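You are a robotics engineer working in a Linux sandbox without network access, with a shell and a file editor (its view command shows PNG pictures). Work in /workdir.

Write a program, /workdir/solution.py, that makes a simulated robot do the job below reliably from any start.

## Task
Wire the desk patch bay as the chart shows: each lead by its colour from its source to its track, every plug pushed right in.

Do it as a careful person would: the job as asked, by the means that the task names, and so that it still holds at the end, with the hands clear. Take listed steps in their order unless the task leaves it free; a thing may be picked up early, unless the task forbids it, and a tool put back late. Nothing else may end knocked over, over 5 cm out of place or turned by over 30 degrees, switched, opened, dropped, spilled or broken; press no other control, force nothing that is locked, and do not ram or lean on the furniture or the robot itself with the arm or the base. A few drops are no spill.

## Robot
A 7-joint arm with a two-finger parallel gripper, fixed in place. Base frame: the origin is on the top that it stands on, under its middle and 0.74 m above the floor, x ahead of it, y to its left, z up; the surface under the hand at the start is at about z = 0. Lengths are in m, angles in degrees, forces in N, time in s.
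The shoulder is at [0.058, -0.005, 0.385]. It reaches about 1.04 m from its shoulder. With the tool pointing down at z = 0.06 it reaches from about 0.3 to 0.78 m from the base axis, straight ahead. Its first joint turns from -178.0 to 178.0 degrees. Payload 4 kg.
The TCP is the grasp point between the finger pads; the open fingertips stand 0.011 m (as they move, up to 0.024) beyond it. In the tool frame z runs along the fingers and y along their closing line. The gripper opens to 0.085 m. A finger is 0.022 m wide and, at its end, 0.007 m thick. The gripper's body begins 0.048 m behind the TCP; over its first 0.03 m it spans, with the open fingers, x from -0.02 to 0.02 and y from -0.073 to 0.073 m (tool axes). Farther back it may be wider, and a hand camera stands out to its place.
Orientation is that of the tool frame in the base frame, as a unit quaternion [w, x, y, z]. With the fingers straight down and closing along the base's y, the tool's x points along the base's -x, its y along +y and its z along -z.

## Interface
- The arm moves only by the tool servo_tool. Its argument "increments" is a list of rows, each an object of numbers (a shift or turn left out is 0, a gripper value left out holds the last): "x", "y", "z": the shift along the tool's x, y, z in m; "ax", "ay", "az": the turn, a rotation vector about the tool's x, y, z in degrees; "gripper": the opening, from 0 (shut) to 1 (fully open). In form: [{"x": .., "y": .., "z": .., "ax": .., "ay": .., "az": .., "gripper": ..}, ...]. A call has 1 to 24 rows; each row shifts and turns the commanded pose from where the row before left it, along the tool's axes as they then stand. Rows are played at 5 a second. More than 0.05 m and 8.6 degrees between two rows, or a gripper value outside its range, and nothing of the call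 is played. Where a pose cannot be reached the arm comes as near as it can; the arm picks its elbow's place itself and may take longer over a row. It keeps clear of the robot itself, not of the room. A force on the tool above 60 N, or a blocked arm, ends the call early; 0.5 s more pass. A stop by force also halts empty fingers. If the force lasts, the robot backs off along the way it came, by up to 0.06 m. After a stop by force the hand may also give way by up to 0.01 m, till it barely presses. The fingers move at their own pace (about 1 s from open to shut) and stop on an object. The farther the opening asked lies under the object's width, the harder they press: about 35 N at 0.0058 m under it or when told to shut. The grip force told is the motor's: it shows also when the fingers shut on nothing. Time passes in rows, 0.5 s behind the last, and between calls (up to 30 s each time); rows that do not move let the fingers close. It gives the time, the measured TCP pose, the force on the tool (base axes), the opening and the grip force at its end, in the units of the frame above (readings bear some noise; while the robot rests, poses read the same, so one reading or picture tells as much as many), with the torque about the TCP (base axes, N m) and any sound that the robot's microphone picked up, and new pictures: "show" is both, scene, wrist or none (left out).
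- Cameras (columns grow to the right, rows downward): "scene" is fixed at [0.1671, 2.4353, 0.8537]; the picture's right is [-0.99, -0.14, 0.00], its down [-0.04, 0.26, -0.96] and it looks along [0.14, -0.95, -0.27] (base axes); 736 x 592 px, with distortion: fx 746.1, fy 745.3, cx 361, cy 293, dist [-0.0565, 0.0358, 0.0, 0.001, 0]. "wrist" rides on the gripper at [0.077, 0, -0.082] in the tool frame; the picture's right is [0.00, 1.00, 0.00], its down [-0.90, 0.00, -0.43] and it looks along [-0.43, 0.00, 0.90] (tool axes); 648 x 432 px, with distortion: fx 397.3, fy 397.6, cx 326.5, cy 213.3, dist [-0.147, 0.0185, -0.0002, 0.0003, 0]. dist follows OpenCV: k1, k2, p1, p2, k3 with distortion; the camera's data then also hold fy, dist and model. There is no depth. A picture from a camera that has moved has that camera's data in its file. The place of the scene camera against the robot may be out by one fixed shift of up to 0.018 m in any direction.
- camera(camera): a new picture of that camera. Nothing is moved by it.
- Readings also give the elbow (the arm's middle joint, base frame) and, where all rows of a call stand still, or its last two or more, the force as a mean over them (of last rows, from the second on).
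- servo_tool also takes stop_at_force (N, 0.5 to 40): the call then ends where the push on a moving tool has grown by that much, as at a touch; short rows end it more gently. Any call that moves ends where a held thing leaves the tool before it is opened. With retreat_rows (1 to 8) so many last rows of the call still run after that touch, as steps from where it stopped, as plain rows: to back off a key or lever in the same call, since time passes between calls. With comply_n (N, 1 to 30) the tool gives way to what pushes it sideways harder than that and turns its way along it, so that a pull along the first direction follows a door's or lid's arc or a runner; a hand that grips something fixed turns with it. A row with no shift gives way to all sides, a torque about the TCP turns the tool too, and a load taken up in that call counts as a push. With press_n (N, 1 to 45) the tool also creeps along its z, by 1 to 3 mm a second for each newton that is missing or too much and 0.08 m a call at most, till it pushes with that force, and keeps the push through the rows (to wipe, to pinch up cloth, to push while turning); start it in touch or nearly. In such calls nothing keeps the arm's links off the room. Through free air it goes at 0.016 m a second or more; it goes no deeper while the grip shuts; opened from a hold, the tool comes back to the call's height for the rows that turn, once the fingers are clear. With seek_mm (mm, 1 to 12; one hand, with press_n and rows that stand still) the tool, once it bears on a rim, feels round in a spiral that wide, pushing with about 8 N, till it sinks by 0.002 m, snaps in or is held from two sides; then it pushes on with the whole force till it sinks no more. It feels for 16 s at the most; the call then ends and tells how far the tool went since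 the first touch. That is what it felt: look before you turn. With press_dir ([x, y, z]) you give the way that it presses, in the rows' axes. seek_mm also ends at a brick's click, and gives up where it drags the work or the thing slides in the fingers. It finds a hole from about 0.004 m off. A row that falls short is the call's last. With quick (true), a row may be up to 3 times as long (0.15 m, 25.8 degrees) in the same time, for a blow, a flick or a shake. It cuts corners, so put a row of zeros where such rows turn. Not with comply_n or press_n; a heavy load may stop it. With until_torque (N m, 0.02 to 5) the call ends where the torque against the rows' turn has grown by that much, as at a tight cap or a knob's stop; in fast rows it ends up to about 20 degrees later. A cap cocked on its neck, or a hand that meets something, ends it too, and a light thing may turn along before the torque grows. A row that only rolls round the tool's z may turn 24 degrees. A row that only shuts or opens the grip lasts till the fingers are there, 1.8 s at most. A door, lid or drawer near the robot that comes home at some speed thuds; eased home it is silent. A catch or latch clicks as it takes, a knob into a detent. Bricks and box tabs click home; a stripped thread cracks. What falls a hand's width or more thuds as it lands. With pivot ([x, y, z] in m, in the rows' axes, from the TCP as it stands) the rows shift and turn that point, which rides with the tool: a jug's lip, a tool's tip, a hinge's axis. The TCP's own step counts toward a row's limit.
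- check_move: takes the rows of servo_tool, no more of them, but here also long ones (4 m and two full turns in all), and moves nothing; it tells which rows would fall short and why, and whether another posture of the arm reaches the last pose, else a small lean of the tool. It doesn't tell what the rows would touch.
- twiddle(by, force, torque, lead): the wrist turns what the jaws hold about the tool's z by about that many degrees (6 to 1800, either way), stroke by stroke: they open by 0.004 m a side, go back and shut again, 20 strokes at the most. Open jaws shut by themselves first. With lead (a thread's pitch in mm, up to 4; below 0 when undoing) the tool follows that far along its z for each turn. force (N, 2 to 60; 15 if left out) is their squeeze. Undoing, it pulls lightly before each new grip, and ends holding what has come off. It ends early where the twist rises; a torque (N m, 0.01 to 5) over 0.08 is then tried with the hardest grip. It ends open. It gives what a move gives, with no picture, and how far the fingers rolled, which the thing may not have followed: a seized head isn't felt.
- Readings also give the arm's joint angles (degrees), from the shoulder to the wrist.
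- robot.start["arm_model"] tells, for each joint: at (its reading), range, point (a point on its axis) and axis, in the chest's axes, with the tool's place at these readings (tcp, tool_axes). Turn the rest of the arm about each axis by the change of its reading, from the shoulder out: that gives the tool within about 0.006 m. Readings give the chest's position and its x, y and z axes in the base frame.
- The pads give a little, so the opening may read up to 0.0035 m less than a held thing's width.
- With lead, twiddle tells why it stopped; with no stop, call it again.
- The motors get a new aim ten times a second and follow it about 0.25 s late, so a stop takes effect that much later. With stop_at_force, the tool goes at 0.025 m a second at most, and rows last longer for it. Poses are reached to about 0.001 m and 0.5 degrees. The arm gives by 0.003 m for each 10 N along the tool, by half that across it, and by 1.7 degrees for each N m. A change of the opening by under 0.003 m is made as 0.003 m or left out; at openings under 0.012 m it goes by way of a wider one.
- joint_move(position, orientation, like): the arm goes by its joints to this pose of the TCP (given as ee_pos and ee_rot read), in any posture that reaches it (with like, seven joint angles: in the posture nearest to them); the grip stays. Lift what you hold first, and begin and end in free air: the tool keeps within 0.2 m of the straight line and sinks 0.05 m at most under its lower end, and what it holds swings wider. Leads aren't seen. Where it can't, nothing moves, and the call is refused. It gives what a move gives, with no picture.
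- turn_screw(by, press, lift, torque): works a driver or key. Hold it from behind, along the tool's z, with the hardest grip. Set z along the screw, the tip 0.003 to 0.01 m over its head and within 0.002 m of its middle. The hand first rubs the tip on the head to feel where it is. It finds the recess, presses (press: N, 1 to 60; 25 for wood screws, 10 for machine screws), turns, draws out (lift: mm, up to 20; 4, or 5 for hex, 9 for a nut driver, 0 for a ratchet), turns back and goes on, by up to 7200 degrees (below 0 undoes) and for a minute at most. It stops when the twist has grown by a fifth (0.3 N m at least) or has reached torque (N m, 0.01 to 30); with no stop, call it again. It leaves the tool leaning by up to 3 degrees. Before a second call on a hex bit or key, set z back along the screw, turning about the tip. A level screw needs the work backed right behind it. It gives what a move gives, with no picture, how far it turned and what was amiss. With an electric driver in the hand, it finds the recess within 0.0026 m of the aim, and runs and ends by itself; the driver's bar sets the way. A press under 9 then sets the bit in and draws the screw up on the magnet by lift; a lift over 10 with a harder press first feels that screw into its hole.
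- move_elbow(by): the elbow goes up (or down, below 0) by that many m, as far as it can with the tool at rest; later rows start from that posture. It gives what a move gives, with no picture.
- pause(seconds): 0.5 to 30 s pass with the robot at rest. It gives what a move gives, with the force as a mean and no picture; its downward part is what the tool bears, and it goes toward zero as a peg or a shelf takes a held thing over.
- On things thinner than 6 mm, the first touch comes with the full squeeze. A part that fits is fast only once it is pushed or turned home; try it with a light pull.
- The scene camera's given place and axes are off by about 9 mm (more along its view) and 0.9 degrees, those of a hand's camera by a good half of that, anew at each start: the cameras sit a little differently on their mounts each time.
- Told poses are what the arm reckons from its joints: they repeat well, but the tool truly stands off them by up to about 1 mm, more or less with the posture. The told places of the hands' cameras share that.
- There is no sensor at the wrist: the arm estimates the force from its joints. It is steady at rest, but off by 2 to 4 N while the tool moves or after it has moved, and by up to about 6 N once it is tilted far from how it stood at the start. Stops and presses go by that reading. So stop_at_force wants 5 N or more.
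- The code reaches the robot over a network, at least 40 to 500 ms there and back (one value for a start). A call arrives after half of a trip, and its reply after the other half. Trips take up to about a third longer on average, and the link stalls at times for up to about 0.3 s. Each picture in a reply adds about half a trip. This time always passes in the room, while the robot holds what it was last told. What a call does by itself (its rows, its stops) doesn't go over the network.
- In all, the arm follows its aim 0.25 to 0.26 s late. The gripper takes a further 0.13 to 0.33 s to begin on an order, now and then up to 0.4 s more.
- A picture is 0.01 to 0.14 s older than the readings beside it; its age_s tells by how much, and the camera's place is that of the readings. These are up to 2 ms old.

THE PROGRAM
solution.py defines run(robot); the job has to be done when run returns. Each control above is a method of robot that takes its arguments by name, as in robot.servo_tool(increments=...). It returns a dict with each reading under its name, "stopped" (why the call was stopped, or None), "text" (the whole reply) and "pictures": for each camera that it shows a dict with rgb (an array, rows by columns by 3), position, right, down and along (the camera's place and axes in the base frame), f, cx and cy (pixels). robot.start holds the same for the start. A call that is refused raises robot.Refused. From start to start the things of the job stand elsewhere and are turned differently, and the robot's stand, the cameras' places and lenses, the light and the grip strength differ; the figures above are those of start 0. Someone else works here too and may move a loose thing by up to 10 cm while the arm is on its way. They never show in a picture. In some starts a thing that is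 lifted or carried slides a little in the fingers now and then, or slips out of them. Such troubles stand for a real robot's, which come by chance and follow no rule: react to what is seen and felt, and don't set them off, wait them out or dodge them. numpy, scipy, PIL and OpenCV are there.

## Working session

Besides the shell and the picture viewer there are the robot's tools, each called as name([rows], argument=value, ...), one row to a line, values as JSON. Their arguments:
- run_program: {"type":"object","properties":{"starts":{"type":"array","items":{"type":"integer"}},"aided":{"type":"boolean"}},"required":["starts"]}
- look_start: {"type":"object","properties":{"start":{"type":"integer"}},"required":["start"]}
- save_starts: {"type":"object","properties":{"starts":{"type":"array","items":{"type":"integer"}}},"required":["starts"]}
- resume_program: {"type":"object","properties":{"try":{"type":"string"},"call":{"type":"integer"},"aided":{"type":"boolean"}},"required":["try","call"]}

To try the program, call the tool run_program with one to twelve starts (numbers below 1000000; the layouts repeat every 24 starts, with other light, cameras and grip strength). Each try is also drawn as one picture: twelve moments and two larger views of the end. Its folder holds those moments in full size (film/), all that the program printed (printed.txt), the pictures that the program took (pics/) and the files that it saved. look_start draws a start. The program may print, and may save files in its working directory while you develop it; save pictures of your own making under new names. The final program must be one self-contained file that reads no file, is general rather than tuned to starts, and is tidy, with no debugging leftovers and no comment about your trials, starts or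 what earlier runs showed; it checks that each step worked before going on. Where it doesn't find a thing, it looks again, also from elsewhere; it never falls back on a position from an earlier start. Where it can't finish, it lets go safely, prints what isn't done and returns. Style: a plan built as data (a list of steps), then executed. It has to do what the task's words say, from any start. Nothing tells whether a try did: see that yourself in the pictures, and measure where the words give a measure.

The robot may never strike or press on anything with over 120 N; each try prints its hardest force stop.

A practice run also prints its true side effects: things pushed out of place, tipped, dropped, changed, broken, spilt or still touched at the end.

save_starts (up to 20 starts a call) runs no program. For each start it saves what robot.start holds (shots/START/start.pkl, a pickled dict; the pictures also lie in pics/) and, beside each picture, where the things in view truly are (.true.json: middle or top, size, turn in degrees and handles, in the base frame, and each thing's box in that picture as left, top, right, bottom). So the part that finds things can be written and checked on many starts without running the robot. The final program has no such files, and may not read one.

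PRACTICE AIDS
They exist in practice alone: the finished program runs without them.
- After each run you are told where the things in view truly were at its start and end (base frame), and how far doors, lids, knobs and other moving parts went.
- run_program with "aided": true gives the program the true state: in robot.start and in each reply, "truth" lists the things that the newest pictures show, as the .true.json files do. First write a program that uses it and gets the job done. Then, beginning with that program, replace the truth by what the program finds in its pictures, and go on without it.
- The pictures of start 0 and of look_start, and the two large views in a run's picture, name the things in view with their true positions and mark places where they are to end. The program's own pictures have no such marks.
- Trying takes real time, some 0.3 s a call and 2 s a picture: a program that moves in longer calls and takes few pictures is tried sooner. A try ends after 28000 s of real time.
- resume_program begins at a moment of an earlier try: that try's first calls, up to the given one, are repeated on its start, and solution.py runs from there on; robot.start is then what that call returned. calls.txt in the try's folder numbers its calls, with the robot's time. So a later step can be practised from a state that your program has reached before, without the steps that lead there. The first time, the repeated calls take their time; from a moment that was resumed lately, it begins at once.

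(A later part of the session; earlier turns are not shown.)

```bash
cd /workdir && cat src/e_sight.py; cat trace.py ev.sh lg.sh build.sh e20.py
```

```text
# ---------------------------------------------------------------- plugs and cables in pictures

# Distances along a plug, from the middle of its barrel toward its tip.
TIP, BARREL, BOOT = 0.0485, 0.0145, -0.0245
PLUG_RADIUS, SHAFT_RADIUS, CABLE_RADIUS = 0.0065, 0.0032, 0.0025
SHAFT = 0.03
# How far from a plug's middle the pieces of its cable are.
ALONG_CABLE = np.arange(1, 24) * 0.01 - BOOT
# Points round the barrel of a plug that is home, from its socket's mouth.
STANDING = np.array([heading(degrees) * PLUG_RADIUS + UP * z
                     for degrees in range(0, 360, 45) for z in (0.0, TIP + BARREL - SHAFT)])


class Plug:
    """The middle of a plug's barrel, and the way that its tip points."""

    def __init__(self, middle, way, score=1.0):
        self.middle, self.way, self.score = np.asarray(middle, float), unit(way), score

    def at(self, along):
        return self.middle + np.multiply.outer(along, self.way)

    def moved(self, pose):
        return Plug(pose.out(self.middle), pose.R @ self.way, self.score)


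def table_grey(views, bay):
    """The table's colour round the bay: the measure for white and for brightness."""
    grid = level_grid(bay, np.arange(-0.4, 0.4, 0.01), np.arange(-0.2, 0.15, 0.01), -BAY_HEIGHT)
    rgb = np.concatenate([sample(view.rgb, view.pixels(grid))[view.lens.holds(view.pixels(grid))]
                          for view in views])
    value = rgb.max(1)
    return np.median(rgb[value > 0.6 * np.percentile(value, 75)], 0).astype(np.float32)


class Sight:
    """Finds plugs and cables by their colour in any number of views."""

    # Spots of a plug's outline, as (along, across).
    INSIDE = list(itertools.product((-0.012, -0.006, 0.0, 0.006, 0.0125), (-0.005, 0.0, 0.005)))
    BESIDE = list(itertools.product((-0.01, 0.0, 0.01), (-0.0083, 0.0083)))
    AHEAD = [(0.0175, -0.003), (0.0175, 0.003), (0.027, -0.005), (0.027, 0.005)]
    ON_BOOT = [(-0.018, -0.0015), (-0.018, 0.0015), (-0.021, 0.0)]
    ON_CABLE = list(itertools.product((-0.029, -0.036), (-0.0025, 0.0, 0.0025)))
    SPOTS = np.array(INSIDE + BESIDE + AHEAD + ON_BOOT + ON_CABLE)
    PARTS = np.cumsum([len(INSIDE), len(BESIDE), len(AHEAD), len(ON_BOOT)])

    def __init__(self, bay, room, grey):
        self.bay, self.solids, self.pegs, self.grey = bay, room.solids, room.pegs, grey
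        self.random = np.random.default_rng(0)
        rise = np.linspace(-1, 1, 160)
        self.ways = heading(np.arange(160) * 137.5) * np.sqrt(1 - rise ** 2)[:, None] + np.outer(rise, UP)

    def shadow(self, view, things):
        """A mask of the pixels that these convex sets of points cover."""
        mask = np.zeros(view.grey.shape, np.uint8)
        for points in things:
            pixels = view.pixels(points)
            pixels = pixels[pixels[:, 0] > -1e3]
            if len(pixels) > 2:
                cv2.fillConvexPoly(mask, cv2.convexHull(np.int32(pixels)), 1)
        return cv2.dilate(mask, np.ones((5, 5), np.uint8))

    def layers(self, view, colour):
        """By pixel, as bytes: how well it has the colour, how dark it is, whether it tells anything."""
        if colour not in view.layers:
            rgb = cv2.GaussianBlur(view.rgb, (0, 0), 0.6) / self.grey
            hue, strength, value = cv2.split(cv2.cvtColor(rgb, cv2.COLOR_RGB2HSV))
            plain = np.float32((strength < 0.2) & (value > 0.5) & (value < 1.45))
            lighter = (value * (cv2.blur(plain, (71, 71)) + 0.02)
                       / (cv2.blur(plain * value, (71, 71)) + 0.02))
            hidden = [self.solids["chart"].edges(0.03)]
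            if colour in HUES:
                tint = (ramp(np.abs(wrap(hue - HUES[colour])), *((14, 8) if HUES[colour] < 90 else (40, 25)))
                        * ramp(strength, *((0.25, 0.65) if HUES[colour] < 90 else (0.18, 0.5))) * ramp(value, 0.04, 0.1))
            elif colour == "white":
                tint = ramp(lighter, 1.1, 1.45) * ramp(strength, 0.35, 0.25)
                hidden += [Box((-0.15, y, 0), (0.15, y + 0.016, 0), self.bay).edges(0.03)
                           for y in (-0.062, 0.046)]
                hidden += list(self.bay.out(SOCKETS.reshape(-1, 1, 3) + RING * heading(np.arange(0.0, 360.0, 45.0))))
            else:
                tint = (ramp(lighter, 1.35, 1.25) * ramp(strength, 0.25, 0.18)
                        * ramp(value, 0.25, 0.4))
            hidden += [view.tool.out(box.edges(0.012)) for box in hand_boxes(view.gap)[:8]]
            hidden += [peg[0] + STANDING for peg in self.pegs.values()]
            valid = 255 - 255 * self.shadow(view, hidden)
            layers = np.dstack([tint, ramp(lighter, 0.75, 0.45), np.ones_like(tint)])
            view.layers[colour] = np.uint8(layers * valid[..., None])
        return view.layers[colour]

    def read(self, view, colour, points):
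        """The layers at points; what the bay hides tells nothing."""
        values = sample(self.layers(view, colour), view.pixels(points)) / np.float32(255)
        return values * ~self.solids["bay"].hides(view.camera.p, points)[..., None]

    def scores(self, views, colour, middles, ways):
        """How well plugs at these places and ways match the views, from 0 to about 1."""
        total, weight = 0.0, 0.15
        for view in views:
            across = np.cross(ways, unit(middles - view.camera.p))
            side_on = ramp(np.linalg.norm(across, axis=1), 0.3, 0.75)
            points = (middles[:, None] + self.SPOTS[:, :1] * ways[:, None]
                      + self.SPOTS[:, 1:] * unit(across)[:, None])
            values = sample(self.layers(view, colour), view.pixels(points)) / np.float32(255)
            inside, beside, ahead, boot, cable = np.split(values, self.PARTS, 1)
            seen = inside[..., 2].mean(1) * ~self.solids["bay"].hides(view.camera.p, middles)
            barrel = inside[..., 0].sum(1) / np.maximum(inside[..., 2].sum(1), 1.0)
            ends = (boot[..., 1].mean(1) + cable[..., 0].reshape(-1, 2, 3).max(2).mean(1)
                    + 1 - ahead[..., 0].mean(1) - boot[..., 0].mean(1)) / 3
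            match = (barrel * (1 - 0.8 * beside[..., 0].mean(1))
                     * (side_on * (0.2 + 0.8 * ends) + (1 - side_on) * 0.6))
            total, weight = total + seen * match, weight + seen
        return total / weight

    def ground(self, points):
        return BAY_HEIGHT * (self.solids["bay"].distance(flat(points) + UP * 0.01) < 0)

    def refine(self, views, colour, plug, lying=False):
        """The best match near a plug, free in space or touching the table."""
        middle, way = plug.middle, plug.way
        for spread in 0.003 * 0.7 ** np.arange(7):
            middles = middle + self.random.normal(0, spread, (250, 3))
            ways = unit(way + self.random.normal(0, spread * 60, (250, 3)))
            if lying:
                slope = np.maximum(-ways[:, 2], 0.0)
                ways[:, 2] = -slope
                middles[:, 2] = np.maximum(PLUG_RADIUS + slope * (TIP - SHAFT), SHAFT_RADIUS + slope * (TIP - 0.003))
            scores = self.scores(views, colour, middles, unit(ways)) + 0.08 * lying * ways[:, 2]
            best = np.argsort(-scores)[:20]
            middle, way = middles[best].mean(0), unit(ways[best].mean(0))
        return Plug(middle, way, scores[best].mean())

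    def settle(self, views, colour, plug):
        """A refined plug, taken to touch the table unless the views say otherwise."""
        free = self.refine(views, colour, plug)
        if free.at(TIP)[2] > 0.03:
            return free
        lying = self.refine(views, colour, free, lying=True)
        level = self.refine(views, colour, Plug(plug.middle, flat(plug.way) + 1e-3), lying=True)
        lying = max(lying, level, key=lambda plug: plug.score)
        return lying if lying.score > 0.8 * free.score + 0.14 * (free.score > 0.7) else free

    def shows(self, view, colour, plug):
        return self.scores([view], colour, plug.middle[None], plug.way[None])[0] > 0.33

    def seeds(self, views, colour):
        """Places in space where the colour is as thick as a barrel."""
        heights = np.arange(PLUG_RADIUS, 0.2, 0.004)
        ball = np.concatenate([np.eye(3), -np.eye(3)]) * 0.004
        seeds = []
        for view in views:
            depth = cv2.distanceTransform(np.uint8(self.layers(view, colour)[..., 0] > 127), cv2.DIST_L2, 5)
            depth = cv2.GaussianBlur(depth, (0, 0), 1.5)
            peaks = np.argwhere((depth > 1.2) & (depth == ndimage.maximum_filter(depth, 9)))
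            for row, column in peaks:
                places = view.on_level([column, row], heights[:, None])
                radius = depth[row, column] * view.camera.into(places)[:, 2] / view.lens.focal[0]
                places = places[(radius > 0.0033) & (radius < 0.009)]
                if len(places):
                    values = sum(self.read(other, colour, places[:, None] + ball).mean(1) for other in views)
                    fill = values[:, 0] / (values[:, 2] + 0.15) - places[:, 2] / 2
                    seeds.append((fill.max(), places[fill.argmax()]))
        kept = []
        for fill, place in sorted(seeds, key=lambda seed: -seed[0]):
            if fill > 0.35 and all(np.linalg.norm(place - other) > 0.007 for other in kept):
                kept.append(place)
        return kept[:40]

    def plugs(self, views, colour, wanted=lambda place: True):
        """The plugs of a colour, the best match first."""
        guesses = []
        for seed in filter(wanted, self.seeds(views, colour)):
            ways = np.repeat(self.ways, 5, 0)
            middles = seed + ways * np.tile(np.linspace(-0.008, 0.008, 5), len(self.ways))[:, None]
            scores = self.scores(views, colour, middles, ways)
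            for along in (TIP, BOOT):
                ends = middles + ways * along
                scores -= 20 * np.maximum(self.ground(ends) - 0.004 - ends[:, 2], 0)
            guesses.append(Plug(middles[scores.argmax()], ways[scores.argmax()], scores.max()))
        found = []
        for guess in sorted(guesses, key=lambda plug: -plug.score)[:8]:
            if all(np.linalg.norm(guess.middle - plug.middle) > 0.012 for plug in found):
                found.append(self.settle(views, colour, guess))
        found = [plug for plug in found if plug.score > 0.42 and wanted(plug.middle)]
        return sorted(found, key=lambda plug: -plug.score)[:2]

    def bare(self, views, points, but=()):
        """Whether the bare table, or one of the leads `but`, shows at points in the latest view."""
        bare = np.zeros(points.shape[:-1], bool)
        for view in views:
            values = self.read(view, "table", points)
            free = values[..., 0] > 0.5
            for colour in but:
                free |= ndimage.maximum_filter(self.read(view, colour, points)[..., 0], 5) > 0.4
            bare = np.where(values[..., 2] > 0.99, free, bare)
        return bare

    def cable(self, views, colour):
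        """Points of a lead above and round the bay, where most of the views agree."""
        found = [np.zeros((0, 3))]
        for view in views:
            rows, columns = np.nonzero(self.layers(view, colour)[::2, ::2, 0] > 180)
            if len(rows):
                rays = unit(view.rays(2.0 * np.column_stack([columns, rows])))
                points = (view.camera.p + rays * np.arange(0.1, 0.6, 0.003)[:, None, None]).reshape(-1, 3)
                inside = Box((-0.33, -0.25, -BAY_HEIGHT), (0.33, 0.22, 0.22), self.bay).distance(points) < 0
                found.append(points[inside & (self.solids["bay"].distance(points) > 0)])
        points = np.concatenate(found)
        if len(points):
            values = np.array([self.read(view, colour, points) for view in views])
            agree = np.sum(values[..., 0] > 0.4, 0)
            points = points[(agree >= 3) & (agree >= np.sum(values[..., 2] > 0.5, 0) - 1)]
        _, first, counts = np.unique(np.floor(points / 0.008), axis=0, return_index=True, return_counts=True)
        return points[first[counts > 2]]

    def strand(self, views, colour, plug):
        """Pieces of the cable that leaves a plug, as plugs that point toward it; see ALONG_CABLE.

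        The score is the number of views that show the piece, less those that speak against it.
        """
        def agreement(points):
            return sum(self.read(view, colour, points) @ (2.0, 0.0, -1.0) for view in views)

        paths, totals = plug.at(BOOT + np.array([[0.01, 0.0]])), np.zeros(1)
        for _ in ALONG_CABLE:
            parents = np.arange(4000) % len(paths)
            ends, ways = paths[parents, -1], unit(paths[parents, -1] - paths[parents, -2])
            bends = self.random.normal(0, 0.28, ends.shape) * self.random.random((len(ends), 1)) ** 0.5
            points = ends + unit(ways + bends) * 0.01
            points[:, 2] = np.maximum(points[:, 2], self.ground(points) + CABLE_RADIUS)
            totals = (totals[parents] + (agreement(points) + agreement((points + ends) / 2)) / (2 * len(views))
                      - 0.5 * np.sum((unit(points - ends) - ways) ** 2, 1) - points[:, 2])
            best = np.argsort(-totals)[:150]
            paths, totals = np.concatenate([paths[parents[best]], points[best, None]], 1), totals[best]
        points = ndimage.gaussian_filter1d(paths[0], 0.7, axis=0, mode="nearest")
        return [Plug(*piece) for piece in zip(points[2:], -np.gradient(points, axis=0)[2:], agreement(points[2:]))]

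    def littered(self, view, colours, mouth):
        """Whether a cable of one of these colours shows where a plug's collar will come to stand."""
        disc = mouth + UP * CABLE_RADIUS + np.multiply.outer((0.004, 0.008), heading(np.arange(0.0, 360.0, 20.0)))
        return any(self.read(view, colour, disc)[..., 0].max() > 0.5 for colour in colours)

    def tinted(self, view, colour, plug):
        """The share of a barrel between the fingers that has the colour, if only dimly."""
        across = unit(np.cross(plug.way, plug.middle - view.camera.p))
        points = plug.at(np.linspace(-0.0105, 0.0105, 8))[:, None] + np.outer((-0.004, 0.0, 0.004), across)
        rgb = sample(cv2.GaussianBlur(view.rgb, (0, 0), 1), view.pixels(points)) / self.grey
        hue, strength, value = cv2.split(cv2.cvtColor(rgb, cv2.COLOR_RGB2HSV))
        if colour in HUES:
            return np.mean((np.abs(wrap(hue - HUES[colour])) < 25) & (strength > 0.3))
        return np.mean((strength < 0.3) & (value > 0.15))

    def stands_proud(self, view, colour, mouth):
        """How far the plug between the fingers stands out of its socket; None if the view leaves a doubt."""
        middles = level_grid(Pose(mouth + UP * (TIP - SHAFT), axes(np.cross(UP, view.tool.R[:, 1]), UP)),
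                             np.arange(-0.003, SHAFT, 0.0002), np.arange(-0.002, 0.0021, 0.0005)).reshape(-1, 3)
        match = edge_match(view, middles, np.tile(-UP, (len(middles), 1)))[0]
        plug = Plug(middles[match.argmax()], -UP, match.max())
        if plug.score > 2.0 and plug.score + self.tinted(view, colour, plug) > 2.75:
            return plug.at(TIP - SHAFT)[2] - mouth[2]
        return None


def edge_match(view, middles, ways):
    """By plug: how sharply the picture changes at the edges of its barrel, and of its shaft.

    The plugs stand upright in the picture. An edge that runs on beside the tip is not the tip's.
    """
    if "slopes" not in view.layers:
        image = cv2.GaussianBlur(np.log(view.rgb + 12), (0, 0), 0.8)
        slopes = [np.linalg.norm(np.gradient(image, axis=k), axis=2) for k in (0, 1)]
        view.layers["slopes"] = [np.float32(slope / (slope + 0.14)) for slope in slopes]
    level, steep = view.layers["slopes"]
    across = unit(np.cross(ways, middles - view.camera.p))
    frames = np.stack([ways, across, np.cross(ways, across)], 1)

    def sharp(slope, along, radius, degrees=(-90.0, 90.0)):
        spots = [(a, radius * np.sin(d), radius * np.cos(d))
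                 for a, d in itertools.product(np.atleast_1d(along), np.radians(degrees))]
        return sample(slope, view.pixels(middles[:, None] + np.array(spots) @ frames)).mean(1)

    arc = np.linspace(-1, 1, 7)
    barrel = (sharp(level, BOOT, 0.0028, 35 * arc)
              + 3 * sharp(level, (-BARREL, BARREL, TIP - SHAFT), PLUG_RADIUS, 60 * arc)
              + sharp(steep, np.linspace(0.009, 0.018, 7), PLUG_RADIUS))
    tip = (sharp(level, TIP - 0.001, 0.0027, 35 * arc) - 0.7 * sharp(level, TIP - 0.0005, 0.0048)
           + (sharp(steep, TIP - 0.0012, 0.0027) + sharp(steep, TIP - 0.0025, 0.0031)) / 2)
    return barrel, sharp(steep, np.linspace(0.022, 0.044, 7), SHAFT_RADIUS) + tip / 2


def in_hand(view, held, doubt):
    """The plug between the pads, in the tool's frame; doubt tells how far it may be from held."""
    frame = np.array([held.way, np.cross(held.way, [0.0, 1.0, 0.0]), [0.0, 1.0, 0.0]])
    usual = np.array([0.003, 0.002, 0.001, 0.07, 0.03]) * doubt

    def plugs(v):
        return held.middle + v[:, :3] @ frame, unit(held.way + v[:, 3:] @ frame[1:])

    def scores(v):
        middles, ways = plugs(v)
        match = sum(edge_match(view, view.tool.out(middles), ways @ view.tool.R.T))
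        return match - np.log1p((v / usual) ** 2).sum(1) / 20

    best = np.array(list(itertools.product(np.arange(-0.02, 0.02, 0.0004), np.arange(-0.008, 0.0081, 0.002),
                                           [0.0], np.arange(-0.4, 0.41, 0.04), [0.0])))
    random = np.random.default_rng(0)
    for spread in 0.75 ** np.arange(10):
        best = best[np.argsort(-scores(best))[:40]]
        steps = random.normal(0, spread, (600, 5)) * [0.0003, 0.001, 0.0003, 0.02, 0.01]
        best = np.concatenate([best, np.repeat(best, 15, 0) + steps])
    best = best[[scores(best).argmax()]]
    return Plug(*(part[0] for part in plugs(best)), scores(best)[0])

# ---- development tracing
import pickle,time,traceback,functools
LOG=open('log.txt','w')
np.set_printoptions(precision=4,suppress=True,linewidth=170)
STATE={'t':0,'calls':0,'truth':[]}
def log(*a): print('%6.1f #%d'%(STATE['t'],STATE['calls']),*a,file=LOG,flush=True)
VIEWS=[]
def short(x):
    if isinstance(x,Plug): return 'Plug(%s %s %.2f)'%(np.round(x.middle,4),np.round(x.way,2),x.score)
    if isinstance(x,Grip): return 'Grip(%s a%d%s c%.1f %s)'%('cable%d'%(x.reach*100) if x.reach else '',x.angle,'f'*x.flip,x.cost,short(x.plug))
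    if isinstance(x,Pose): return 'Pose(%s z%s)'%(np.round(x.p,3),np.round(x.R[:,2],2))
    if isinstance(x,View): return 'V%d'%x.number
    if isinstance(x,(list,tuple)): return '['+', '.join(short(y) for y in x[:3])+(' ..%d'%len(x) if len(x)>3 else '')+']'
    if isinstance(x,np.ndarray): return str(np.round(x,3))
    if isinstance(x,float): return '%.4g'%x
    return str(x)[:80]
def hook(cls,name,after=None,before=True):
    f=getattr(cls,name)
    @functools.wraps(f)
    def g(self,*a,**k):
        if before: log('>',name,*map(short,a),k or '')
        t=time.process_time()
        try: r=f(self,*a,**k)
        except Halted as e:
            if not hasattr(e,'told'):
                e.told=1;log('!',name,e);dump()
            raise
        if after: after(self,r,a,time.process_time()-t)
        return r
    setattr(cls,name,g)
def pdir(t):
    s=np.sin(np.radians(t['tilt']));return heading(np.float64(t['yaw']-90))*s-UP*np.cos(np.radians(t['tilt']))
def err(p,colour):
    T=[t for t in STATE['truth'] if t['name']==colour+' plug']
    if not T: return ''
    t=min(T,key=lambda t:np.linalg.norm(p.at(.012)-t['centre']))
    return 'err %s tilt %d/%d'%(np.round((p.at(.012)-t['centre'])*1000,1),between(p.way,-UP),t['tilt'])
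def dump():
    j=STATE.get('job')
    if not j or not j.planner: return
    h=j.holding
    pickle.dump(dict(pose=(j.arm.pose.p,j.arm.pose.R),gap=j.arm.gap,angles=j.arm.angles,pegs=j.room.pegs,cords=j.room.cords,tethers=j.room.tethers,taken=j.planner.taken,nviews=len(VIEWS),wiring=j.wiring,
        holding=h and (h[0],h[1].held.middle,h[1].held.way)),open('state%d.pkl'%STATE['calls'],'wb'))
_init=Job.__init__
def __init(s,r): _init(s,r);STATE['job']=s
Job.__init__=__init
class Spy:
    def __init__(s,r): s.r=r;s.Refused=r.Refused;s.start=r.start
    def __getattr__(s,n):
        f=getattr(s.r,n)
        def g(**k):
            STATE['calls']+=1
            try: r=f(**k)
            except s.Refused as e: log('REFUSED',n,str(e)[:300]);raise
            STATE['t']=r.get('time_s',STATE['t']);STATE['reply']=r
            if r.get('truth'): STATE['truth']=r['truth']
            if r.get('stopped'): log('STOP',r['stopped'][:70],r['ee_pos'],r['wrist_force'])
            if r.get('sound'): log('SOUND',r['sound'])
            if n=='check_move' and 'every row is in reach' not in r['text']: log('check:',r['text'][:110].replace('\n',' '))
            if n=='joint_move': log('joint_move',r['joint angles'])
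            return r
        return g
def _look(self,v,a,t): v.number=len(VIEWS);VIEWS.append(dict(told=(v.told.p,v.told.R),tool=(v.tool.p,v.tool.R),gap=v.gap,truth=[t for t in STATE['truth'] if 'plug' in t['name'] or 'lead' in t['name']],png=cv2.imencode('.png',v.image)[1].tobytes()));log('view',len(VIEWS)-1,np.round(v.camera.p,2))
hook(Arm,'look',_look,False)
for n in ('first_end','second_end','fetch','take','insert','find_the_bay','read_the_chart','survey_the_table','put_down','straighten','make_room','mend','comb'): hook(Job,n)
hook(Job,'measure_the_bay',lambda s,r,a,t:log('bay',s.bay.p,bearing(s.bay.R[:,0]),s.arm.lens.mount.p,s.wiring))
hook(Job,'press',lambda s,r,a,t:log('pressed',a,s.arm.pose.p,s.arm.force,s.arm.gap),False)
hook(Job,'checked',lambda s,r,a,t:log('checked',r and short(r.plug),err(r.plug,a[0]) if r and r.radius>.004 else ''),False)
hook(Sight,'plugs',lambda s,r,a,t:log('plugs',a[1],[short(p)+err(p,a[1]) for p in r]),False)
HELD=[]
def _held(s,r,a,t):
    c=s.holding[0];w=r.moved(s.arm.pose);log('in hand',short(r),s.arm.gap,err(w,c))
    HELD.append((len(VIEWS)-1,c,r.middle,r.way,[t for t in STATE['truth'] if t['name']==c+' plug']))
hook(Job,'measure_held',_held,False)
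def mir(s,v): return v@s.bay.R*[s.planner.side,1,1]
def _found(s,r,a,t):
    o=[]
    for p in r[0]:
        c=mir(s,p.middle-flat(s.bay.p));o.append('(%.3f %.3f %.3f h%d)'%(*c,bearing(mir(s,p.way))%360))
        if s.plugged(a[0]): c=mir(s,p.middle-flat(s.planner.mouth(s.ends(a[0])[0])));o.append('r%d D%d'%(np.linalg.norm(c[:2])*1000,bearing(c)%360))
    log('found',a[0],*o)
hook(Job,'find',_found,False)
TRACKS=[]
_follow=Arm.follow
def follow(s,path,*a,**k):
    q=s.angles.copy();p0=s.pose;r=_follow(s,path,*a,**k);TRACKS.append((q,[(p.p,p.R) for p in [p0,*path]],s.angles.copy(),r))
    if not r: log('fell short',s.angles)
    return r
Arm.follow=follow
def _proud(s,r,a,t):
    T=[t for t in STATE['truth'] if t['name'].endswith('plug') and np.linalg.norm(flat(t['centre']-a[2]))<.01]
    log('proud','?' if r is None else '%.1f'%(r*1000),[t['centre'][2] for t in T])
hook(Sight,'stands_proud',_proud,False)
hook(Sight,'littered',lambda s,r,a,t:r and log('littered'),False)
hook(Job,'feel',lambda s,r,a,t:log('felt',r),False)
hook(Job,'pinch_over',lambda s,r,a,t:log('pinched',r),False)
hook(Arm,'swing',lambda s,r,a,t:log('joint_move',r,np.round(a[0]),s.angles),False)
hook(Planner,'curls',lambda s,r,a,t:log('curls',r,{k:round(float(v),1) for k,v in s.rest_costs(a[0]).items()},'%.1fs'%t),False)
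deg=lambda s,v:round(bearing(v@s.bay.R*[s.side,1,1])%360)
hook(Planner,'to_second',lambda s,r,a,t:len(a)>3 or log('to second',[(round(float(x[0]),1),x[1].angle,round(bearing(x[2]@s.bay.R*[s.side,1,1])%360),round(float(x[3][3].p[2]),2)) for x in r],'%.1fs'%t),False)
hook(Room,'travel',lambda s,r,a,t:r or log('travel failed',short(a[0])),False)
hook(Planner,'to_first',lambda s,r,a,t:len(a)<4 or log('to first',a[1],[(round(float(x[0]),1),deg(s,x[1].middle-flat(s.mouth(a[0][0]))),deg(s,x[2]),int(x[3][4].p[2]*1000)) for x in r],'%.1fs'%t),False)
hook(Planner,'lanes',lambda s,r,a,t:log('lanes',len(r),short(r[:1]),'%.1fs'%t),False)
hook(Planner,'any_grips',lambda s,r,a,t:log('any grips',len(a[1]),short(r),'%.1fs'%t),False)
hook(Sight,'cable',lambda s,r,a,t:CORDS.append((a[1],r,[v.number for v in a[0]])),False)
CORDS=[]
hook(Job,'trace',lambda s,r,a,t:log('traced',[(''.join(str(int(np.clip(q.score+.5,0,9))) for q in S),int(sum(wrap(bearing(b.way)-bearing(a.way)) for a,b in zip(S[6:],S[7:])))) for S in r]),False)
hook(Job,'survey_the_cables',lambda s,r,a,t:dump(),False)
_run=run
def run(robot):
    try: _run(Spy(robot))
    except Exception: log(traceback.format_exc()[-300:])
    finally:
        pickle.dump(TRACKS,open('tracks.pkl','wb'))
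        pickle.dump((CORDS,HELD),open('cords.pkl','wb'))
        pickle.dump(VIEWS,open('views.pkl','wb'))
#!/bin/bash
# one line per step: failures only
for s in "$@"; do f=$(ls -d runs/${RUN}*_start$s/log.txt | tail -1); echo == $f
python3 - $f <<'P'
import sys,re
out=[''];last=None
for l in open(sys.argv[1]):
    m=re.match(r' *([\d.]+) #(\d+) (.*)',l)
    if not m:
        if 'Error' in l or 'line' in l: out.append('\n'+l.strip()[:150])
        continue
    n,t=m[2],m[3]
    if re.match(r'> (first_end|second_end|mend)',t): w=t.split();out.append('\n#%s %s %s:'%(n,w[1][0:3],w[2]))
    elif re.match(r'> (fetch|straighten|nudge|pull|sweep|comb)',t): out.append(' '+t.split()[1])
    elif t[0]=="!" and len(t.split())>2:
        msg=t.split(' ',2)[2][:70]
        out.append(' [#%s %s]'%(n,msg))
    elif t.startswith('STOP') and 'force on the tool changed' in t: out.append(' seek')
    elif t.startswith('STOP') and 'it sank' not in t: out.append(' STOP#%s(%s)'%(n,t.split(':',1)[-1][1:40]))
    elif t.startswith('found') and ' D' in t: out.append(' '+re.sub(r'.* h(\d+)\) r(\d+) D(\d+).*',r'r\2D\3h\1',t))
    elif t.startswith('joint_move'): out.append('' if out[-1] in (' J','') else ' J')
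    elif t.startswith('> take') and 'cable' in t: out.append(' c'+(re.search(r'cable(\d+)',t) or 'xx')[1])
    elif t.startswith('SOUND'): out.append(' '+t[:40])
    elif t.startswith('littered'): out.append(' L')
    elif t.startswith('felt'): out.append(' f%d'%(float(t.split()[1])*1000))
    elif t.startswith('proud'): out.append(' p'+t.split()[1])
seen=set()
for line in ''.join(out).split('\n'):
    k=re.sub(r'#\d+|red|yellow|green|blue|white|orange','',line)
    if '[' in k and k in seen: continue
    seen.add(k)
    if line: print(line)
P
done
#!/bin/bash
# lg.sh start from to [width]
f=$(ls -d runs/${RUN}*_start$1/log.txt | tail -1)
awk -v a=$2 -v b=$3 '{n=substr($2,2)+0; if (n>=a && n<=b) print}' $f | grep -v " view " | sed 's/np.float64//g' | cut -c8-${4:-200}
#!/bin/bash
# usage: build.sh [extra files]  -> solution.py
cat src/[a-y]_*.py > core.py
cat core.py "$@" > solution.py
python3 -m py_compile solution.py
def _run(robot):
    job=Job(robot);execute(job,preparation(job)[:3]);arm,pl,J=job.arm,job.planner,job.arm.joints
    pl.taken=np.zeros((300,300),bool)
    for colour,curl,D in ((job.order()[3],1,250),(job.order()[2],-1,280),(job.order()[5],1,245),(job.order()[0],-1,280),(job.order()[5],1,265)):
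        e=job.ends(colour);plans=pl.to_second(pl.rest(e[0],curl,D),(),e,1)
        if not plans: log('no plan');continue
        c,g,f,path=plans[0];up=UP*.05;P=[g.before+up*.5,g.pose+up*.5,*path[:-1]]
        log('PLAN',colour,D,c,len(path))
        try:
            if not job.room.travel(P[0],P[1:]): continue
            arm.move(P[1:3],step=.015);log('at grip',arm.angles,'spare',J.track(arm.angles,P[2:]))
            log('follow',arm.follow(P[3:],step=.02,angle=6),arm.angles)
        except Halted as x: log('halted',x)
```

```bash
cd /workdir && sed -n 40,200p src/h_plan.py; cat dev.py ed.py
```

```text
        self.reach, self.radius = reach, CABLE_RADIUS if reach else PLUG_RADIUS
        self.cost, self.to_plugs = 0.0, None

    @property
    def before(self):
        return self.pose + (self.side * 0.04 - self.pose.R[:, 2] * 0.03)

    @property
    def lifted(self):
        return self.pose + UP * 0.06

    @property
    def drop_height(self):
        """How high the held thing's middle is let go, with all of it just over the table."""
        return max(self.radius, self.bite) + 0.003 + TIP * abs(self.plug.way[2])

    def fitted(self, plug):
        """The same grip for a corrected plug."""
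        side = UP if plug.middle[2] < 0.014 else self.side
        side = unit(side - plug.way * (side @ plug.way))
        bite = plug_bite(plug.middle[2]) if plug.middle[2] < 0.02 else self.bite
        return Grip(plug, side, self.angle, bite, self.flip)


def held_at(angle):
    """A plug in the tool's frame, as a grip at this angle takes it off the table."""
    return Grip(Plug(UP, heading(0.0)), UP, angle, plug_bite(PLUG_RADIUS)).held


def upright(held, facing, tip, lean=0.0, toward=None):
    """The tool's pose that holds a plug straight down, the fingers leaning toward `facing`.

    With lean, the plug's boot is tipped that way or `toward`, so that the cable hangs on that side.
    """
    R = (turn(np.cross(UP, facing if toward is None else toward), lean) @ axes(-UP, -facing)
         @ axes(held.way, np.array([1.0, 0.0, -1.0])).T)
    return Pose(tip - R @ held.at(TIP), R)


def wrapping(facing, way):
    """The cost of a cable that leaves the hand this way: behind the fingers it winds round them."""
    return (np.maximum(between(facing, way) - 60, 0) / 30) ** 2


class Planner:
    """Chooses grips and paths.

    Its directions are in degrees round the bay: 0 is the end where the robot stands, 90 the back.
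    """

    CELL = 0.005

    def __init__(self, room, sight):
        self.room, self.sight = room, sight
        self.joints, self.bay = room.arm.joints, sight.bay
        self.side = np.sign(self.bay.into(self.joints.shoulder)[0])
        self.known, self.shunned, self.tried_rests, self.tried_entries = {}, [], [], []
        self.taken = None

    def way(self, degrees):
        return (heading(degrees) * [self.side, 1, 1]) @ self.bay.R.T

    def spot(self, x, y):
        """The place on the table that is x toward the robot's end and y toward the back."""
        return flat(self.bay.p) + np.multiply.outer(x, self.way(0.0)) + np.multiply.outer(y, self.way(90.0))

    def mouth(self, socket):
        return self.bay.out(SOCKETS[socket])

    def nearness(self, socket):
        return self.side * socket[1], socket[0] == TRACK

    def curl(self, strand):
        """The sense in which a plug's cable curls, or 0 if it hardly does."""
        bearings = bearing(np.array([piece.way for piece in strand[6:] if piece.score > 0.5]).reshape(-1, 3))
        turned = self.side * wrap(np.diff(bearings)).sum()
        return int(-np.sign(turned)) * (abs(turned) > 60)

    def map_table(self, views, but):
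        ticks = np.arange(-0.75, 0.75, self.CELL)
        self.taken = ~self.sight.bare(views, level_grid(self.bay, ticks, ticks, 0.002 - BAY_HEIGHT), but)

    def clutter(self, points):
        """Whether anything but bare table is under these points."""
        cells = np.clip(np.rint((self.bay.into(points) + 0.75) / self.CELL), 0, len(self.taken) - 1)
        return self.taken[cells[..., 1].astype(int), cells[..., 0].astype(int)] | (
            PLATE.distance(flat(points) + UP * 0.08) < 0.03)

    def strip(self, start, way, length, width):
        """The share of a strip of the table that is not bare."""
        return self.clutter(level_grid(Pose(start, axes(UP, way)), np.arange(0.0, length, 0.007),
                                       np.arange(-width / 2, width / 2, 0.007))).mean()

    def crowding(self, p, R, gap, margin, but=None):
        """By pose: a cost for what is near the hand, and 100 or more for what is in its way."""
        room = self.room
        fingers, body = room.clearance(p, R, gap)
        pegs = room.distances(p, R, gap, [v for k, v in room.pegs.items() if k != but]).min(1) - PLUG_RADIUS
        return (100.0 * ((fingers < margin) | (body < 0.008) | (pegs < 0.003))
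                + ramp(body, 0.03, 0.008) + ramp(pegs, 0.012, 0.003) + room.brush(p, R, gap))

    def priced(self, grips, gap, views):
        """The grips that can be taken, the cheapest first."""
        if not grips:
            return []
        p, R = stacked([grip.pose for grip in grips])
        before = stacked([grip.before for grip in grips])[0]
        cost = np.maximum(self.joints.strain(p, R), self.joints.strain(before, R)) + [g.cost for g in grips]
        keep = np.argsort(cost)[:min(np.sum(cost < 100), 400)]
        if not len(keep):
            return []
        grips, p, R, before, cost = [grips[k] for k in keep], p[keep], R[keep], before[keep], cost[keep]
        cost += self.crowding(p, R, gap, 0.0003) + self.crowding(before, R, gap, 0.003) / 2
        tips = np.array([[(x, side * (gap / 2 + y), PAD_END) for x in (-PAD_HALF, 0.0, PAD_HALF)
                          for y in np.arange(-0.004, 0.0081, 0.002)] for side in (-1, 1)])
        tips = tips @ R.transpose(0, 2, 1)[:, None] + p[:, None, None]
        cost += 100.0 * (tips[..., 2].min((1, 2)) < -0.0015)
        if views:
            low = tips[..., 2] < 0.012
            bare = np.any([self.sight.bare([view], flat(tips) + UP * 0.002) for view in views], 0)
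            cost += 8 * ramp(np.max(np.sum(low & ~bare, 2) / (low.sum(2) + 0.1), 1), 0.0, 0.25)
        tethers = self.room.distances(p, R, gap, self.room.tethers.values())
        cost += np.sqrt(ramp(tethers, 0.004, -0.006).sum(1) + 1) - 1
        for failed in self.shunned:
            near = np.linalg.norm([grip.plug.middle - failed.plug.middle for grip in grips], axis=1) < 0.012
            cost += near * (2.5 + 2.0 * (R[:, :, 2] @ failed.pose.R[:, 2] > 0.9))
        for grip, value in zip(grips, cost):
            grip.cost = value
        return sorted((grip for grip in grips if grip.cost < 50), key=lambda grip: grip.cost)

    def around(self, plug, angles, flips, reach=0.0):
        """Yields grips from above on a plug, or on a piece of cable so far along it."""
        height = plug.middle[2] - self.sight.ground(plug.middle)
        bite = min(height + 0.001, 0.012) if reach else plug_bite(height)
        rolls = (0,) if height < 0.014 else range(-180, 180, 20)
        skews = range(-36, 37, 18) if reach and height < 0.014 else (0,)
        for roll, skew, angle, flip in itertools.product(rolls, skews, angles, flips):
            part = Plug(plug.middle, turn(UP, skew) @ plug.way)
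            grip = Grip(part, turn(part.way, roll) @ axes(part.way, UP + 1e-3)[:, 0], angle, bite, flip, reach)
            grip.cost = (skew / 36) ** 2 + 0.7 * flip * (angle > 90)
            if grip.pose.R[2, 2] < -0.3:
                yield grip

    def plug_grips(self, plug, views):
        return self.priced(list(self.around(plug, PLUG_ANGLES, (False,))), OPEN, views)

    def any_grips(self, plugs, strands, views, tethered=False):
        """Grips that are good enough to move a lead: on a plug from any side, or on the cable.

        The cable is best taken near a loose plug, or at its middle if both plugs are loose.
        """
        angles, flips = range(30, 151, 15), (False, True)
        on_plugs = [grip for plug in plugs for grip in self.around(plug, angles, flips)]
        on_cable, count = [], 15 if tethered else 17
        for plug, strand in zip(plugs, strands):
            for piece, reach in zip(strand[2:count:2], ALONG_CABLE[2::2]):
                near = tethered or reach < 0.1
                off = abs(reach - 0.05) + 0.04 * (not tethered) if near else abs(reach - 0.18)
                for grip in self.around(piece, angles, flips, reach) if piece.score > 1.5 else ():
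                    grip.cost += 1.5 + abs(grip.angle - 90) / 35 + 15 * off
                    grip.to_plugs = flat(np.mean([end.middle for end in ([plug] if near else plugs)], 0) - piece.middle)
from core import *
import pickle,glob,os,time
from mont import mont
np.set_printoptions(precision=4,suppress=True,linewidth=170)
def lastrun(k=-1): return sorted(glob.glob('/workdir/runs/*/'))[k]
def startof(d): return int(d.rstrip('/').split('start')[-1].split('_')[0])
def load(d,err=None):
    s=pickle.load(open(f'/workdir/shots/{startof(d)%24}/start.pkl','rb'))
    class R: start=s
    arm=Arm(R);V=[]
    for x in pickle.load(open(d+'views.pkl','rb')):
        v=View.__new__(View);v.lens=arm.lens;v.told=Pose(*x['told']);v.tool=Pose(*x['tool']);v.gap=x['gap'];v.image=x['rgb'] if 'rgb' in x else cv2.imdecode(np.frombuffer(x['png'],np.uint8),1);v.grey=v.rgb.mean(2);v.layers={};V.append(v)
    return arm,V
def tri(vs,px):
    A=np.zeros((3,3));b=np.zeros(3)
    for v,p in zip(vs,px):
        r=unit(v.rays(np.array(p,float)));M=np.eye(3)-np.outer(r,r);A+=M;b+=M@v.camera.p
    return np.linalg.solve(A,b)
def bgr(v): return v.rgb[...,::-1].astype(np.uint8).copy()
def world(d,first=3):
    """rebuilds calibration, sight, planner from a run's views"""
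    arm,V=load(d)
    import re
    L=open(d+'log.txt').read()
    idx=lambda name:int(re.search(r'view (\d+)',L[L.index('> '+name):]).group(1))
    a,b=idx('measure_the_bay'),idx('survey_the_table')
    fr=[f for f in map(find_bay,V[:a]) if f][0]
    fr=facing_front(calibrate(arm.lens,V[:a],fr)[0],V[:a])
    ch=find_chart(V[a-1],fr)
    if not ch or not read_chart(V[a-1],ch[1],table_grey(V[:a],fr)): fr=Pose(fr.p,turn(UP,180)@fr.R);ch=find_chart(V[a-1],fr);print('flipped',d)
    grey=table_grey(V[:a],fr)
    fr,n=calibrate(arm.lens,V[a:b],fr)
    room=Room(arm);room.solids.update(chart_solids(ch[0]));room.add_bay(fr)
    sight=Sight(fr,room,grey);room.front=-fr.R[:,1]
    return arm,V,room,sight,Planner(room,sight)
def lastof(s,pre=''): return sorted(glob.glob(f'/workdir/runs/{pre}*_start{s}/'))[-1]
def state(d,n):
    arm,V,room,sight,pl=world(d)
    S=pickle.load(open(d+'state%d.pkl'%n,'rb'))
    arm.pose=Pose(*S['pose']);arm.gap=S['gap'];arm.angles=S['angles'];room.pegs.update(S['pegs']);room.tethers=S['tethers'];room.cords=S['cords'];pl.taken=S['taken']
    return arm,V[:S['nviews']],room,sight,pl,S
def layout(s):
    b,c,e=pickle.load(open('/workdir/lay24.pkl','rb'))[s]
    class R: start=pickle.load(open(f'/workdir/shots/{s}/start.pkl','rb'))
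    arm=Arm(R);arm.lens.error=Pose(*e);arm.gap=OPEN;room=Room(arm);room.solids.update(chart_solids(Pose(*c)));room.add_bay(Pose(*b))
    sight=Sight(Pose(*b),room,np.ones(3,np.float32));pl=Planner(room,sight);pl.taken=np.zeros((300,300),bool)
    W={'red':[2,0],'orange':[3,5],'yellow':[0,1],'green':[4,2],'blue':[1,3],'white':[5,4]}
    E=sorted((tuple(sorted(zip((TRACK,SOURCE),w),key=pl.nearness,reverse=True)) for w in W.values()),key=lambda e:pl.nearness(e[0]))
    return arm,room,sight,pl,E
def name(pl,e): return 'TS'[e[0]]+str(e[1] if pl.side>0 else 5-e[1])
def sub(f,a,b,n=1):
    f='/workdir/src/'+f;s=open(f).read();assert a in s,(f,a);open(f,'w').write(s.replace(a,b,n))
def span(f,a,b,new):
    f='/workdir/src/'+f;s=open(f).read();i=s.index(a);j=s.index(b,i) if b else len(s);open(f,'w').write(s[:i]+new+s[j:])
```

```bash
cd /workdir && grep -n "def swing" -A22 src_v7/*.py | cut -c1-170; grep -h "REFUSED" runs/03[4-8]*/log.txt | cut -c14-260 | sed 's/#[0-9]*//' | sort | uniq -c | sort -rn | head; grep -h "joint_move\|travel failed\|PLAN\|at grip\|follow" runs/041*/log.txt | cut -c1-200
```

```text
src_v7/b_arm.py:253:    def swing(self, posture):
src_v7/b_arm.py-254-        """Goes by the joints to a posture, in legs that keep close to the straight way there."""
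src_v7/b_arm.py-255-        for q in self.joints.line(self.angles, posture, 50)[1:]:
src_v7/b_arm.py-256-            pose = self.joints.chain(q)[0]
src_v7/b_arm.py-257-            x, y, z, w = Rotation.from_matrix(pose.R).as_quat().tolist()
src_v7/b_arm.py-258-            try:
src_v7/b_arm.py-259-                self.note(self.robot.joint_move(position=pose.p.tolist(), orientation=[w, x, y, z],
src_v7/b_arm.py-260-                                                like=q.tolist()))
src_v7/b_arm.py-261-            except self.robot.Refused:
src_v7/b_arm.py-262-                continue
src_v7/b_arm.py-263-        return np.abs(self.angles - posture).max() < 45
src_v7/b_arm.py-264-
src_v7/b_arm.py-265-    def open_to(self, gap):
src_v7/b_arm.py-266-        return self.servo([{"gripper": float(np.clip(gap / FULL_GAP, 0, 1))}])
src_v7/b_arm.py-267-
src_v7/b_arm.py-268-    def look(self, wait=1):
src_v7/b_arm.py-269-        reply = self.servo([{"x": 0.0}] * wait, show="wrist")
src_v7/b_arm.py-270-        return View(self.lens, reply["pictures"]["wrist"], self.pose, self.gap)
src_v7/b_arm.py-271-
src_v7/b_arm.py-272-    def aimed(self, eye, target, up):
src_v7/b_arm.py-273-        """The tool's pose that puts the camera at eye, on target, with up at the picture's top."""
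src_v7/b_arm.py-274-        down, left, along = axes(np.subtract(target, eye), -np.asarray(up, float)).T
src_v7/b_arm.py-275-        return Pose(eye, np.column_stack([-left, down, along])) @ self.lens.mount.inverse()
--
src_v7/g_room.py:187:    def swing(self, posture, hang):
src_v7/g_room.py-188-        """Lifts the hand and goes by the joints to a posture, if the way there is free."""
src_v7/g_room.py-189-        arm, joints = self.arm, self.arm.joints
src_v7/g_room.py-190-        if arm.pose.p[2] < 0.4:
src_v7/g_room.py-191-            arm.follow([arm.pose + UP * 0.06 * (arm.pose.p[2] < 0.25), self.raised(arm.pose, 0.45, hang)], step=0.03)
src_v7/g_room.py-192-        wrist_last = np.append(posture[:4], arm.angles[4:])
src_v7/g_room.py-193-        for stops in ([posture], [wrist_last, posture]):
src_v7/g_room.py-194-            legs = zip([arm.angles, *stops], stops)
src_v7/g_room.py-195-            p, R = stacked([joints.chain(q)[0] for a, b in legs for q in joints.line(a, b, 5)])
src_v7/g_room.py-196-            if p[:, 2].min() > min(p[0, 2] - 0.03, 0.36 if hang else 0.2) and self.free(p, R, arm.gap, 0.0):
src_v7/g_room.py-197-                return all(arm.swing(stop) for stop in stops)
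src_v7/g_room.py-198-        return False
src_v7/g_room.py-199-
src_v7/g_room.py-200-    def onward(self, grip, path):
src_v7/g_room.py-201-        """The poses from a grip to the end of a path, with a dangling lead and in one posture."""
src_v7/g_room.py-202-        for route in self.best_routes(grip.lifted, path[0], 2 * grip.radius, DANGLE):
src_v7/g_room.py-203-            poses = [grip.lifted, *route, *path[1:]]
src_v7/g_room.py-204-            if self.arm.joints.manage([grip.before, grip.pose, *poses]):
src_v7/g_room.py-205-                return poses
src_v7/g_room.py-206-        return None
src_v7/g_room.py-207-
src_v7/g_room.py-208-    def viewpoints(self, target, distances, elevations):
src_v7/g_room.py-209-        """Free and reachable tool poses that see target above the fingers, the nearest first."""
    778 EFUSED joint_move it found no way there; nothing moved
    553 REFUSED joint_move it found no way there; nothing moved
      7 FUSED joint_move it found no way there; nothing moved
      1 REFUSED servo_tool 46.0 is not a number from 1 to 45
      1 EFUSED servo_tool 46.3 is not a number from 1 to 45
  59.9 #38 PLAN green 250 1.3670687283498892 13
  74.1 #43 joint_move True [ 46.  13.  -0. 111. 127. -73. -60.] [ 33.9  13.3 -14.1 111.  129.4 -70.1 -62.3]
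  79.0 #46 at grip [ 34.   66.5 -17.9 128.7  82.2 -33.   20.8] spare 85.47440762683445
  92.1 #50 follow True [ 38.1  64.2  -2.1  59.6 -18.1  82.4 -33.5]
  92.1 #50 PLAN blue 280 2.3471202112638307 11
 106.0 #57 at grip [ 50.6  62.9 -15.1  91.9  -4.7  62.2 155.9] spare 21.30614338712948
 116.4 #62 follow True [109.4  53.2  22.  104.9  43.1  36.7  46.7]
 116.4 #62 PLAN white 245 1.7915175364654794 11
 130.7 #67 joint_move True [ 40.  13.   0. 111. 127. -73. -59.] [ 45.6  12.9   7.3 111.5 126.4 -74.9 -58. ]
 132.1 #68 joint_move True [ 40.  13.   0. 111. 127. -73. -59.] [ 45.8  12.7   7.1 111.5 126.4 -74.8 -58.2]
 134.1 #69 joint_move True [ 40.  13.   0. 111. 127. -73. -59.] [ 45.7  12.7   7.2 111.3 126.5 -75.  -58.3]
 135.4 #70 joint_move True [ 40.  13.   0. 111. 127. -73. -59.] [ 45.5  12.6   7.2 112.  126.2 -74.7 -57.3]
 135.4 #70 travel failed Pose([0.093 0.334 0.109] z[-0.56  0.53 -0.64])
 135.4 #70 PLAN yellow 280 1.9505015602044633 11
 147.2 #77 joint_move True [ 76.  21. -22.  73.   8.  87. 130.] [ 59.2  28.5 -53.8  71.9  22.7  90.7 117.5]
 156.3 #83 at grip [ 57.6  69.2 -14.2  70.9  -7.2  75.4 151.6] spare 24.84756038826015
 164.6 #86 follow True [108.7  56.3  23.3  95.1  35.8  40.9  55.2]
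  56.4 #36 PLAN blue 250 1.3471971739539854 13
  81.8 #43 joint_move True [ -68.   24.  -41.   73. -165.  -88.  108.] [ -58.4   20.8  -24.    74.  -171.4  -86.7  114.1]
  90.0 #49 at grip [ 32.6  74.9  44.3 128.6 -97.7  -4.6 -10.1] spare 81.4744448313914
 104.9 #53 follow True [ 7.6 65.2  1.7 56.4 17.7 84.3 33.2]
 104.9 #53 PLAN green 280 2.414485634292227 11
 118.8 #59 at grip [  -0.4   63.3   21.4   91.3   -1.9   63.8 -151.3] spare 25.844454772989536
 126.2 #62 follow True [-73.   60.5 -39.8 103.7 -16.9  28.2 -69.7]
 126.2 #62 PLAN yellow 245 1.8923600711351993 12
 144.3 #68 joint_move True [ -68.   24.  -41.   73. -165.  -88.  111.] [ -75.1   27.8  -55.3   73.1 -157.6  -90.   105.4]
 151.6 #73 at grip [ -8.2  67.2 -16.1 133.  -80.9 -66.4 -20.7] spare 0.0
 174.9 #87 follow True [ -10.5   72.6  -57.9   72.2 -121.2  -98.6  175.5]
 174.9 #87 PLAN white 280 2.005273203419965 11
 214.1 #105 joint_move False [ -43.   20.   -0.   73.    0.   86. -139.] [ -81.3   40.4  -81.4   71.8 -139.7  -98.     7.5]
 227.2 #109 joint_move True [ -43.   20.   -0.   73.    0.   86. -139.] [ -35.6   20.3   11.1   73.3   -3.6   86.8 -135.6]
 234.2 #113 at grip [ -12.3   68.8   11.8   70.1    8.5   76.9 -153.7] spare 22.365274175129997
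 243.3 #116 follow True [-72.4  64.3 -43.2  93.9  -6.4  33.7 -79.9]
 243.3 #116 PLAN yellow 265 2.0923788272611734 11
 263.1 #122 joint_move True [ -68.   24.  -41.   73. -165.  -88.   92.] [ -79.    32.2  -66.9   72.8 -150.3  -93.    80.2]
 271.7 #128 at grip [  11.7   63.7    4.5  130.2 -109.8  -39.8  -15.3] spare 46.989973069073955
 285.9 #132 follow True [22.7 59.4 16.4 73.1  3.8 75.8 33. ]
  76.1 #38 PLAN green 250 1.3362818241686303 13
  96.2 #44 joint_move False [-22.  13.   0. 111. 119. -58. -70.] [-74.6  52.  -97.4 109.7  29.7  36.9  28.8]
 102.7 #46 joint_move False [-22.  13.   0. 111. 119. -58. -70.] [ -73.9   55.3 -101.1  110.    38.    39.3   20.8]
 111.5 #49 joint_move False [-22.  13.   0. 111. 119. -58. -70.] [ -72.5   59.4 -104.5  110.1   45.1   42.4   14.8]
 119.3 #52 joint_move False [-22.  13.   0. 111. 119. -58. -70.] [ -71.6   62.  -106.9  110.4   49.5   44.5   11.1]
 119.3 #52 travel failed Pose([0.514 0.06  0.109] z[ 0.47  0.6  -0.64])
 119.3 #52 PLAN blue 280 2.148134689127232 11
 134.4 #58 at grip [-23.4  65.6 -11.   81.1 -15.2  66.7 151.2] spare 25.66760476436272
 143.0 #61 follow True [36.1 65.5 42.7 83.2  4.  48.8 75.5]
 143.0 #61 PLAN white 245 1.8320817383688701 13
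 156.9 #66 at grip [-66.2  93.9 -61.1 129.9 -31.4 -28.2 132.7] spare 126.20763621099488
 173.5 #70 follow True [-32.4  57.5  24.7  80.5 -40.8  77.9 -18. ]
 173.5 #70 PLAN yellow 280 1.7678850407998508 11
 186.0 #75 at grip [-24.6  77.  -25.6  54.2  -1.8  81.5 137. ] spare 26.72868114290023
 196.4 #79 follow True [31.4 68.6 40.8 71.   4.8 55.8 76.1]
 196.4 #79 PLAN white 265 2.155014398780627 13
 218.1 #85 joint_move True [  34.   24.   41.   73.  165.  -88. -110.] [  45.2   28.8   62.7   73.8  154.6  -91.5 -101.4]
 230.3 #91 at grip [-38.6  65.6 -14.1 129.3  83.3 -36.8  20. ] spare 83.30018854757525
 245.2 #95 follow True [-42.9  56.2   5.5  79.5 -27.5  71.6 -27.7]
  55.4 #35 PLAN green 250 1.43414358853712 12
  74.7 #42 joint_move True [  68.   24.   41.   73.  165.  -88. -107.] [  75.3   27.1   55.6   73.5  157.6  -90.4 -100.2]
  81.4 #47 at grip [ -4.8  64.6   0.6 131.8  87.8 -48.9  21.4] spare 67.7217450148275
  94.2 #50 follow True [-14.   62.8  -9.2  63.5 -10.7  80.2 -32.7]
  94.2 #50 PLAN blue 280 2.437258644775956 11
 107.7 #57 at grip [ -0.4  62.  -17.4  97.5   0.7  59.3 156.1] spare 21.17723263346457
 117.1 #62 follow True [ 71.7  54.2  34.8 114.6  36.6  24.6  51.4]
 117.1 #62 PLAN white 245 2.228970726324391 11
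 135.2 #68 joint_move True [  68.   24.   41.   73.  165.  -88. -110.] [  74.6   26.6   53.8   73.5  158.9  -90.  -104. ]
 142.1 #73 at grip [-12.1  66.6   0.4 137.3  83.2 -48.7  31.7] spare 61.34576980636355
 154.0 #76 follow True [-25.   58.1 -13.3  77.1  -4.7  74.  -27.7]
 154.0 #76 PLAN yellow 280 2.0274617925298575 11
 167.8 #83 at grip [  8.4  66.6 -14.4  79.   -4.9  71.2 154.4] spare 22.250264695938142
 175.0 #86 follow True [ 75.3  59.8  44.  105.3  10.4  27.2  77.3]
 175.0 #86 PLAN white 265 2.2759566190761102 11
 193.4 #92 joint_move True [ 68.  24.  41.  73. 165. -88. -90.] [ 76.3  27.9  57.6  73.2 156.7 -91.2 -83.1]
 201.8 #98 at grip [-21.6  65.5  -7.5 133.2 116.4 -33.7  17. ] spare 42.85082635551845
 215.7 #102 follow True [-22.7  57.4  -8.7  77.3  -8.1  74.2 -24.8]
```

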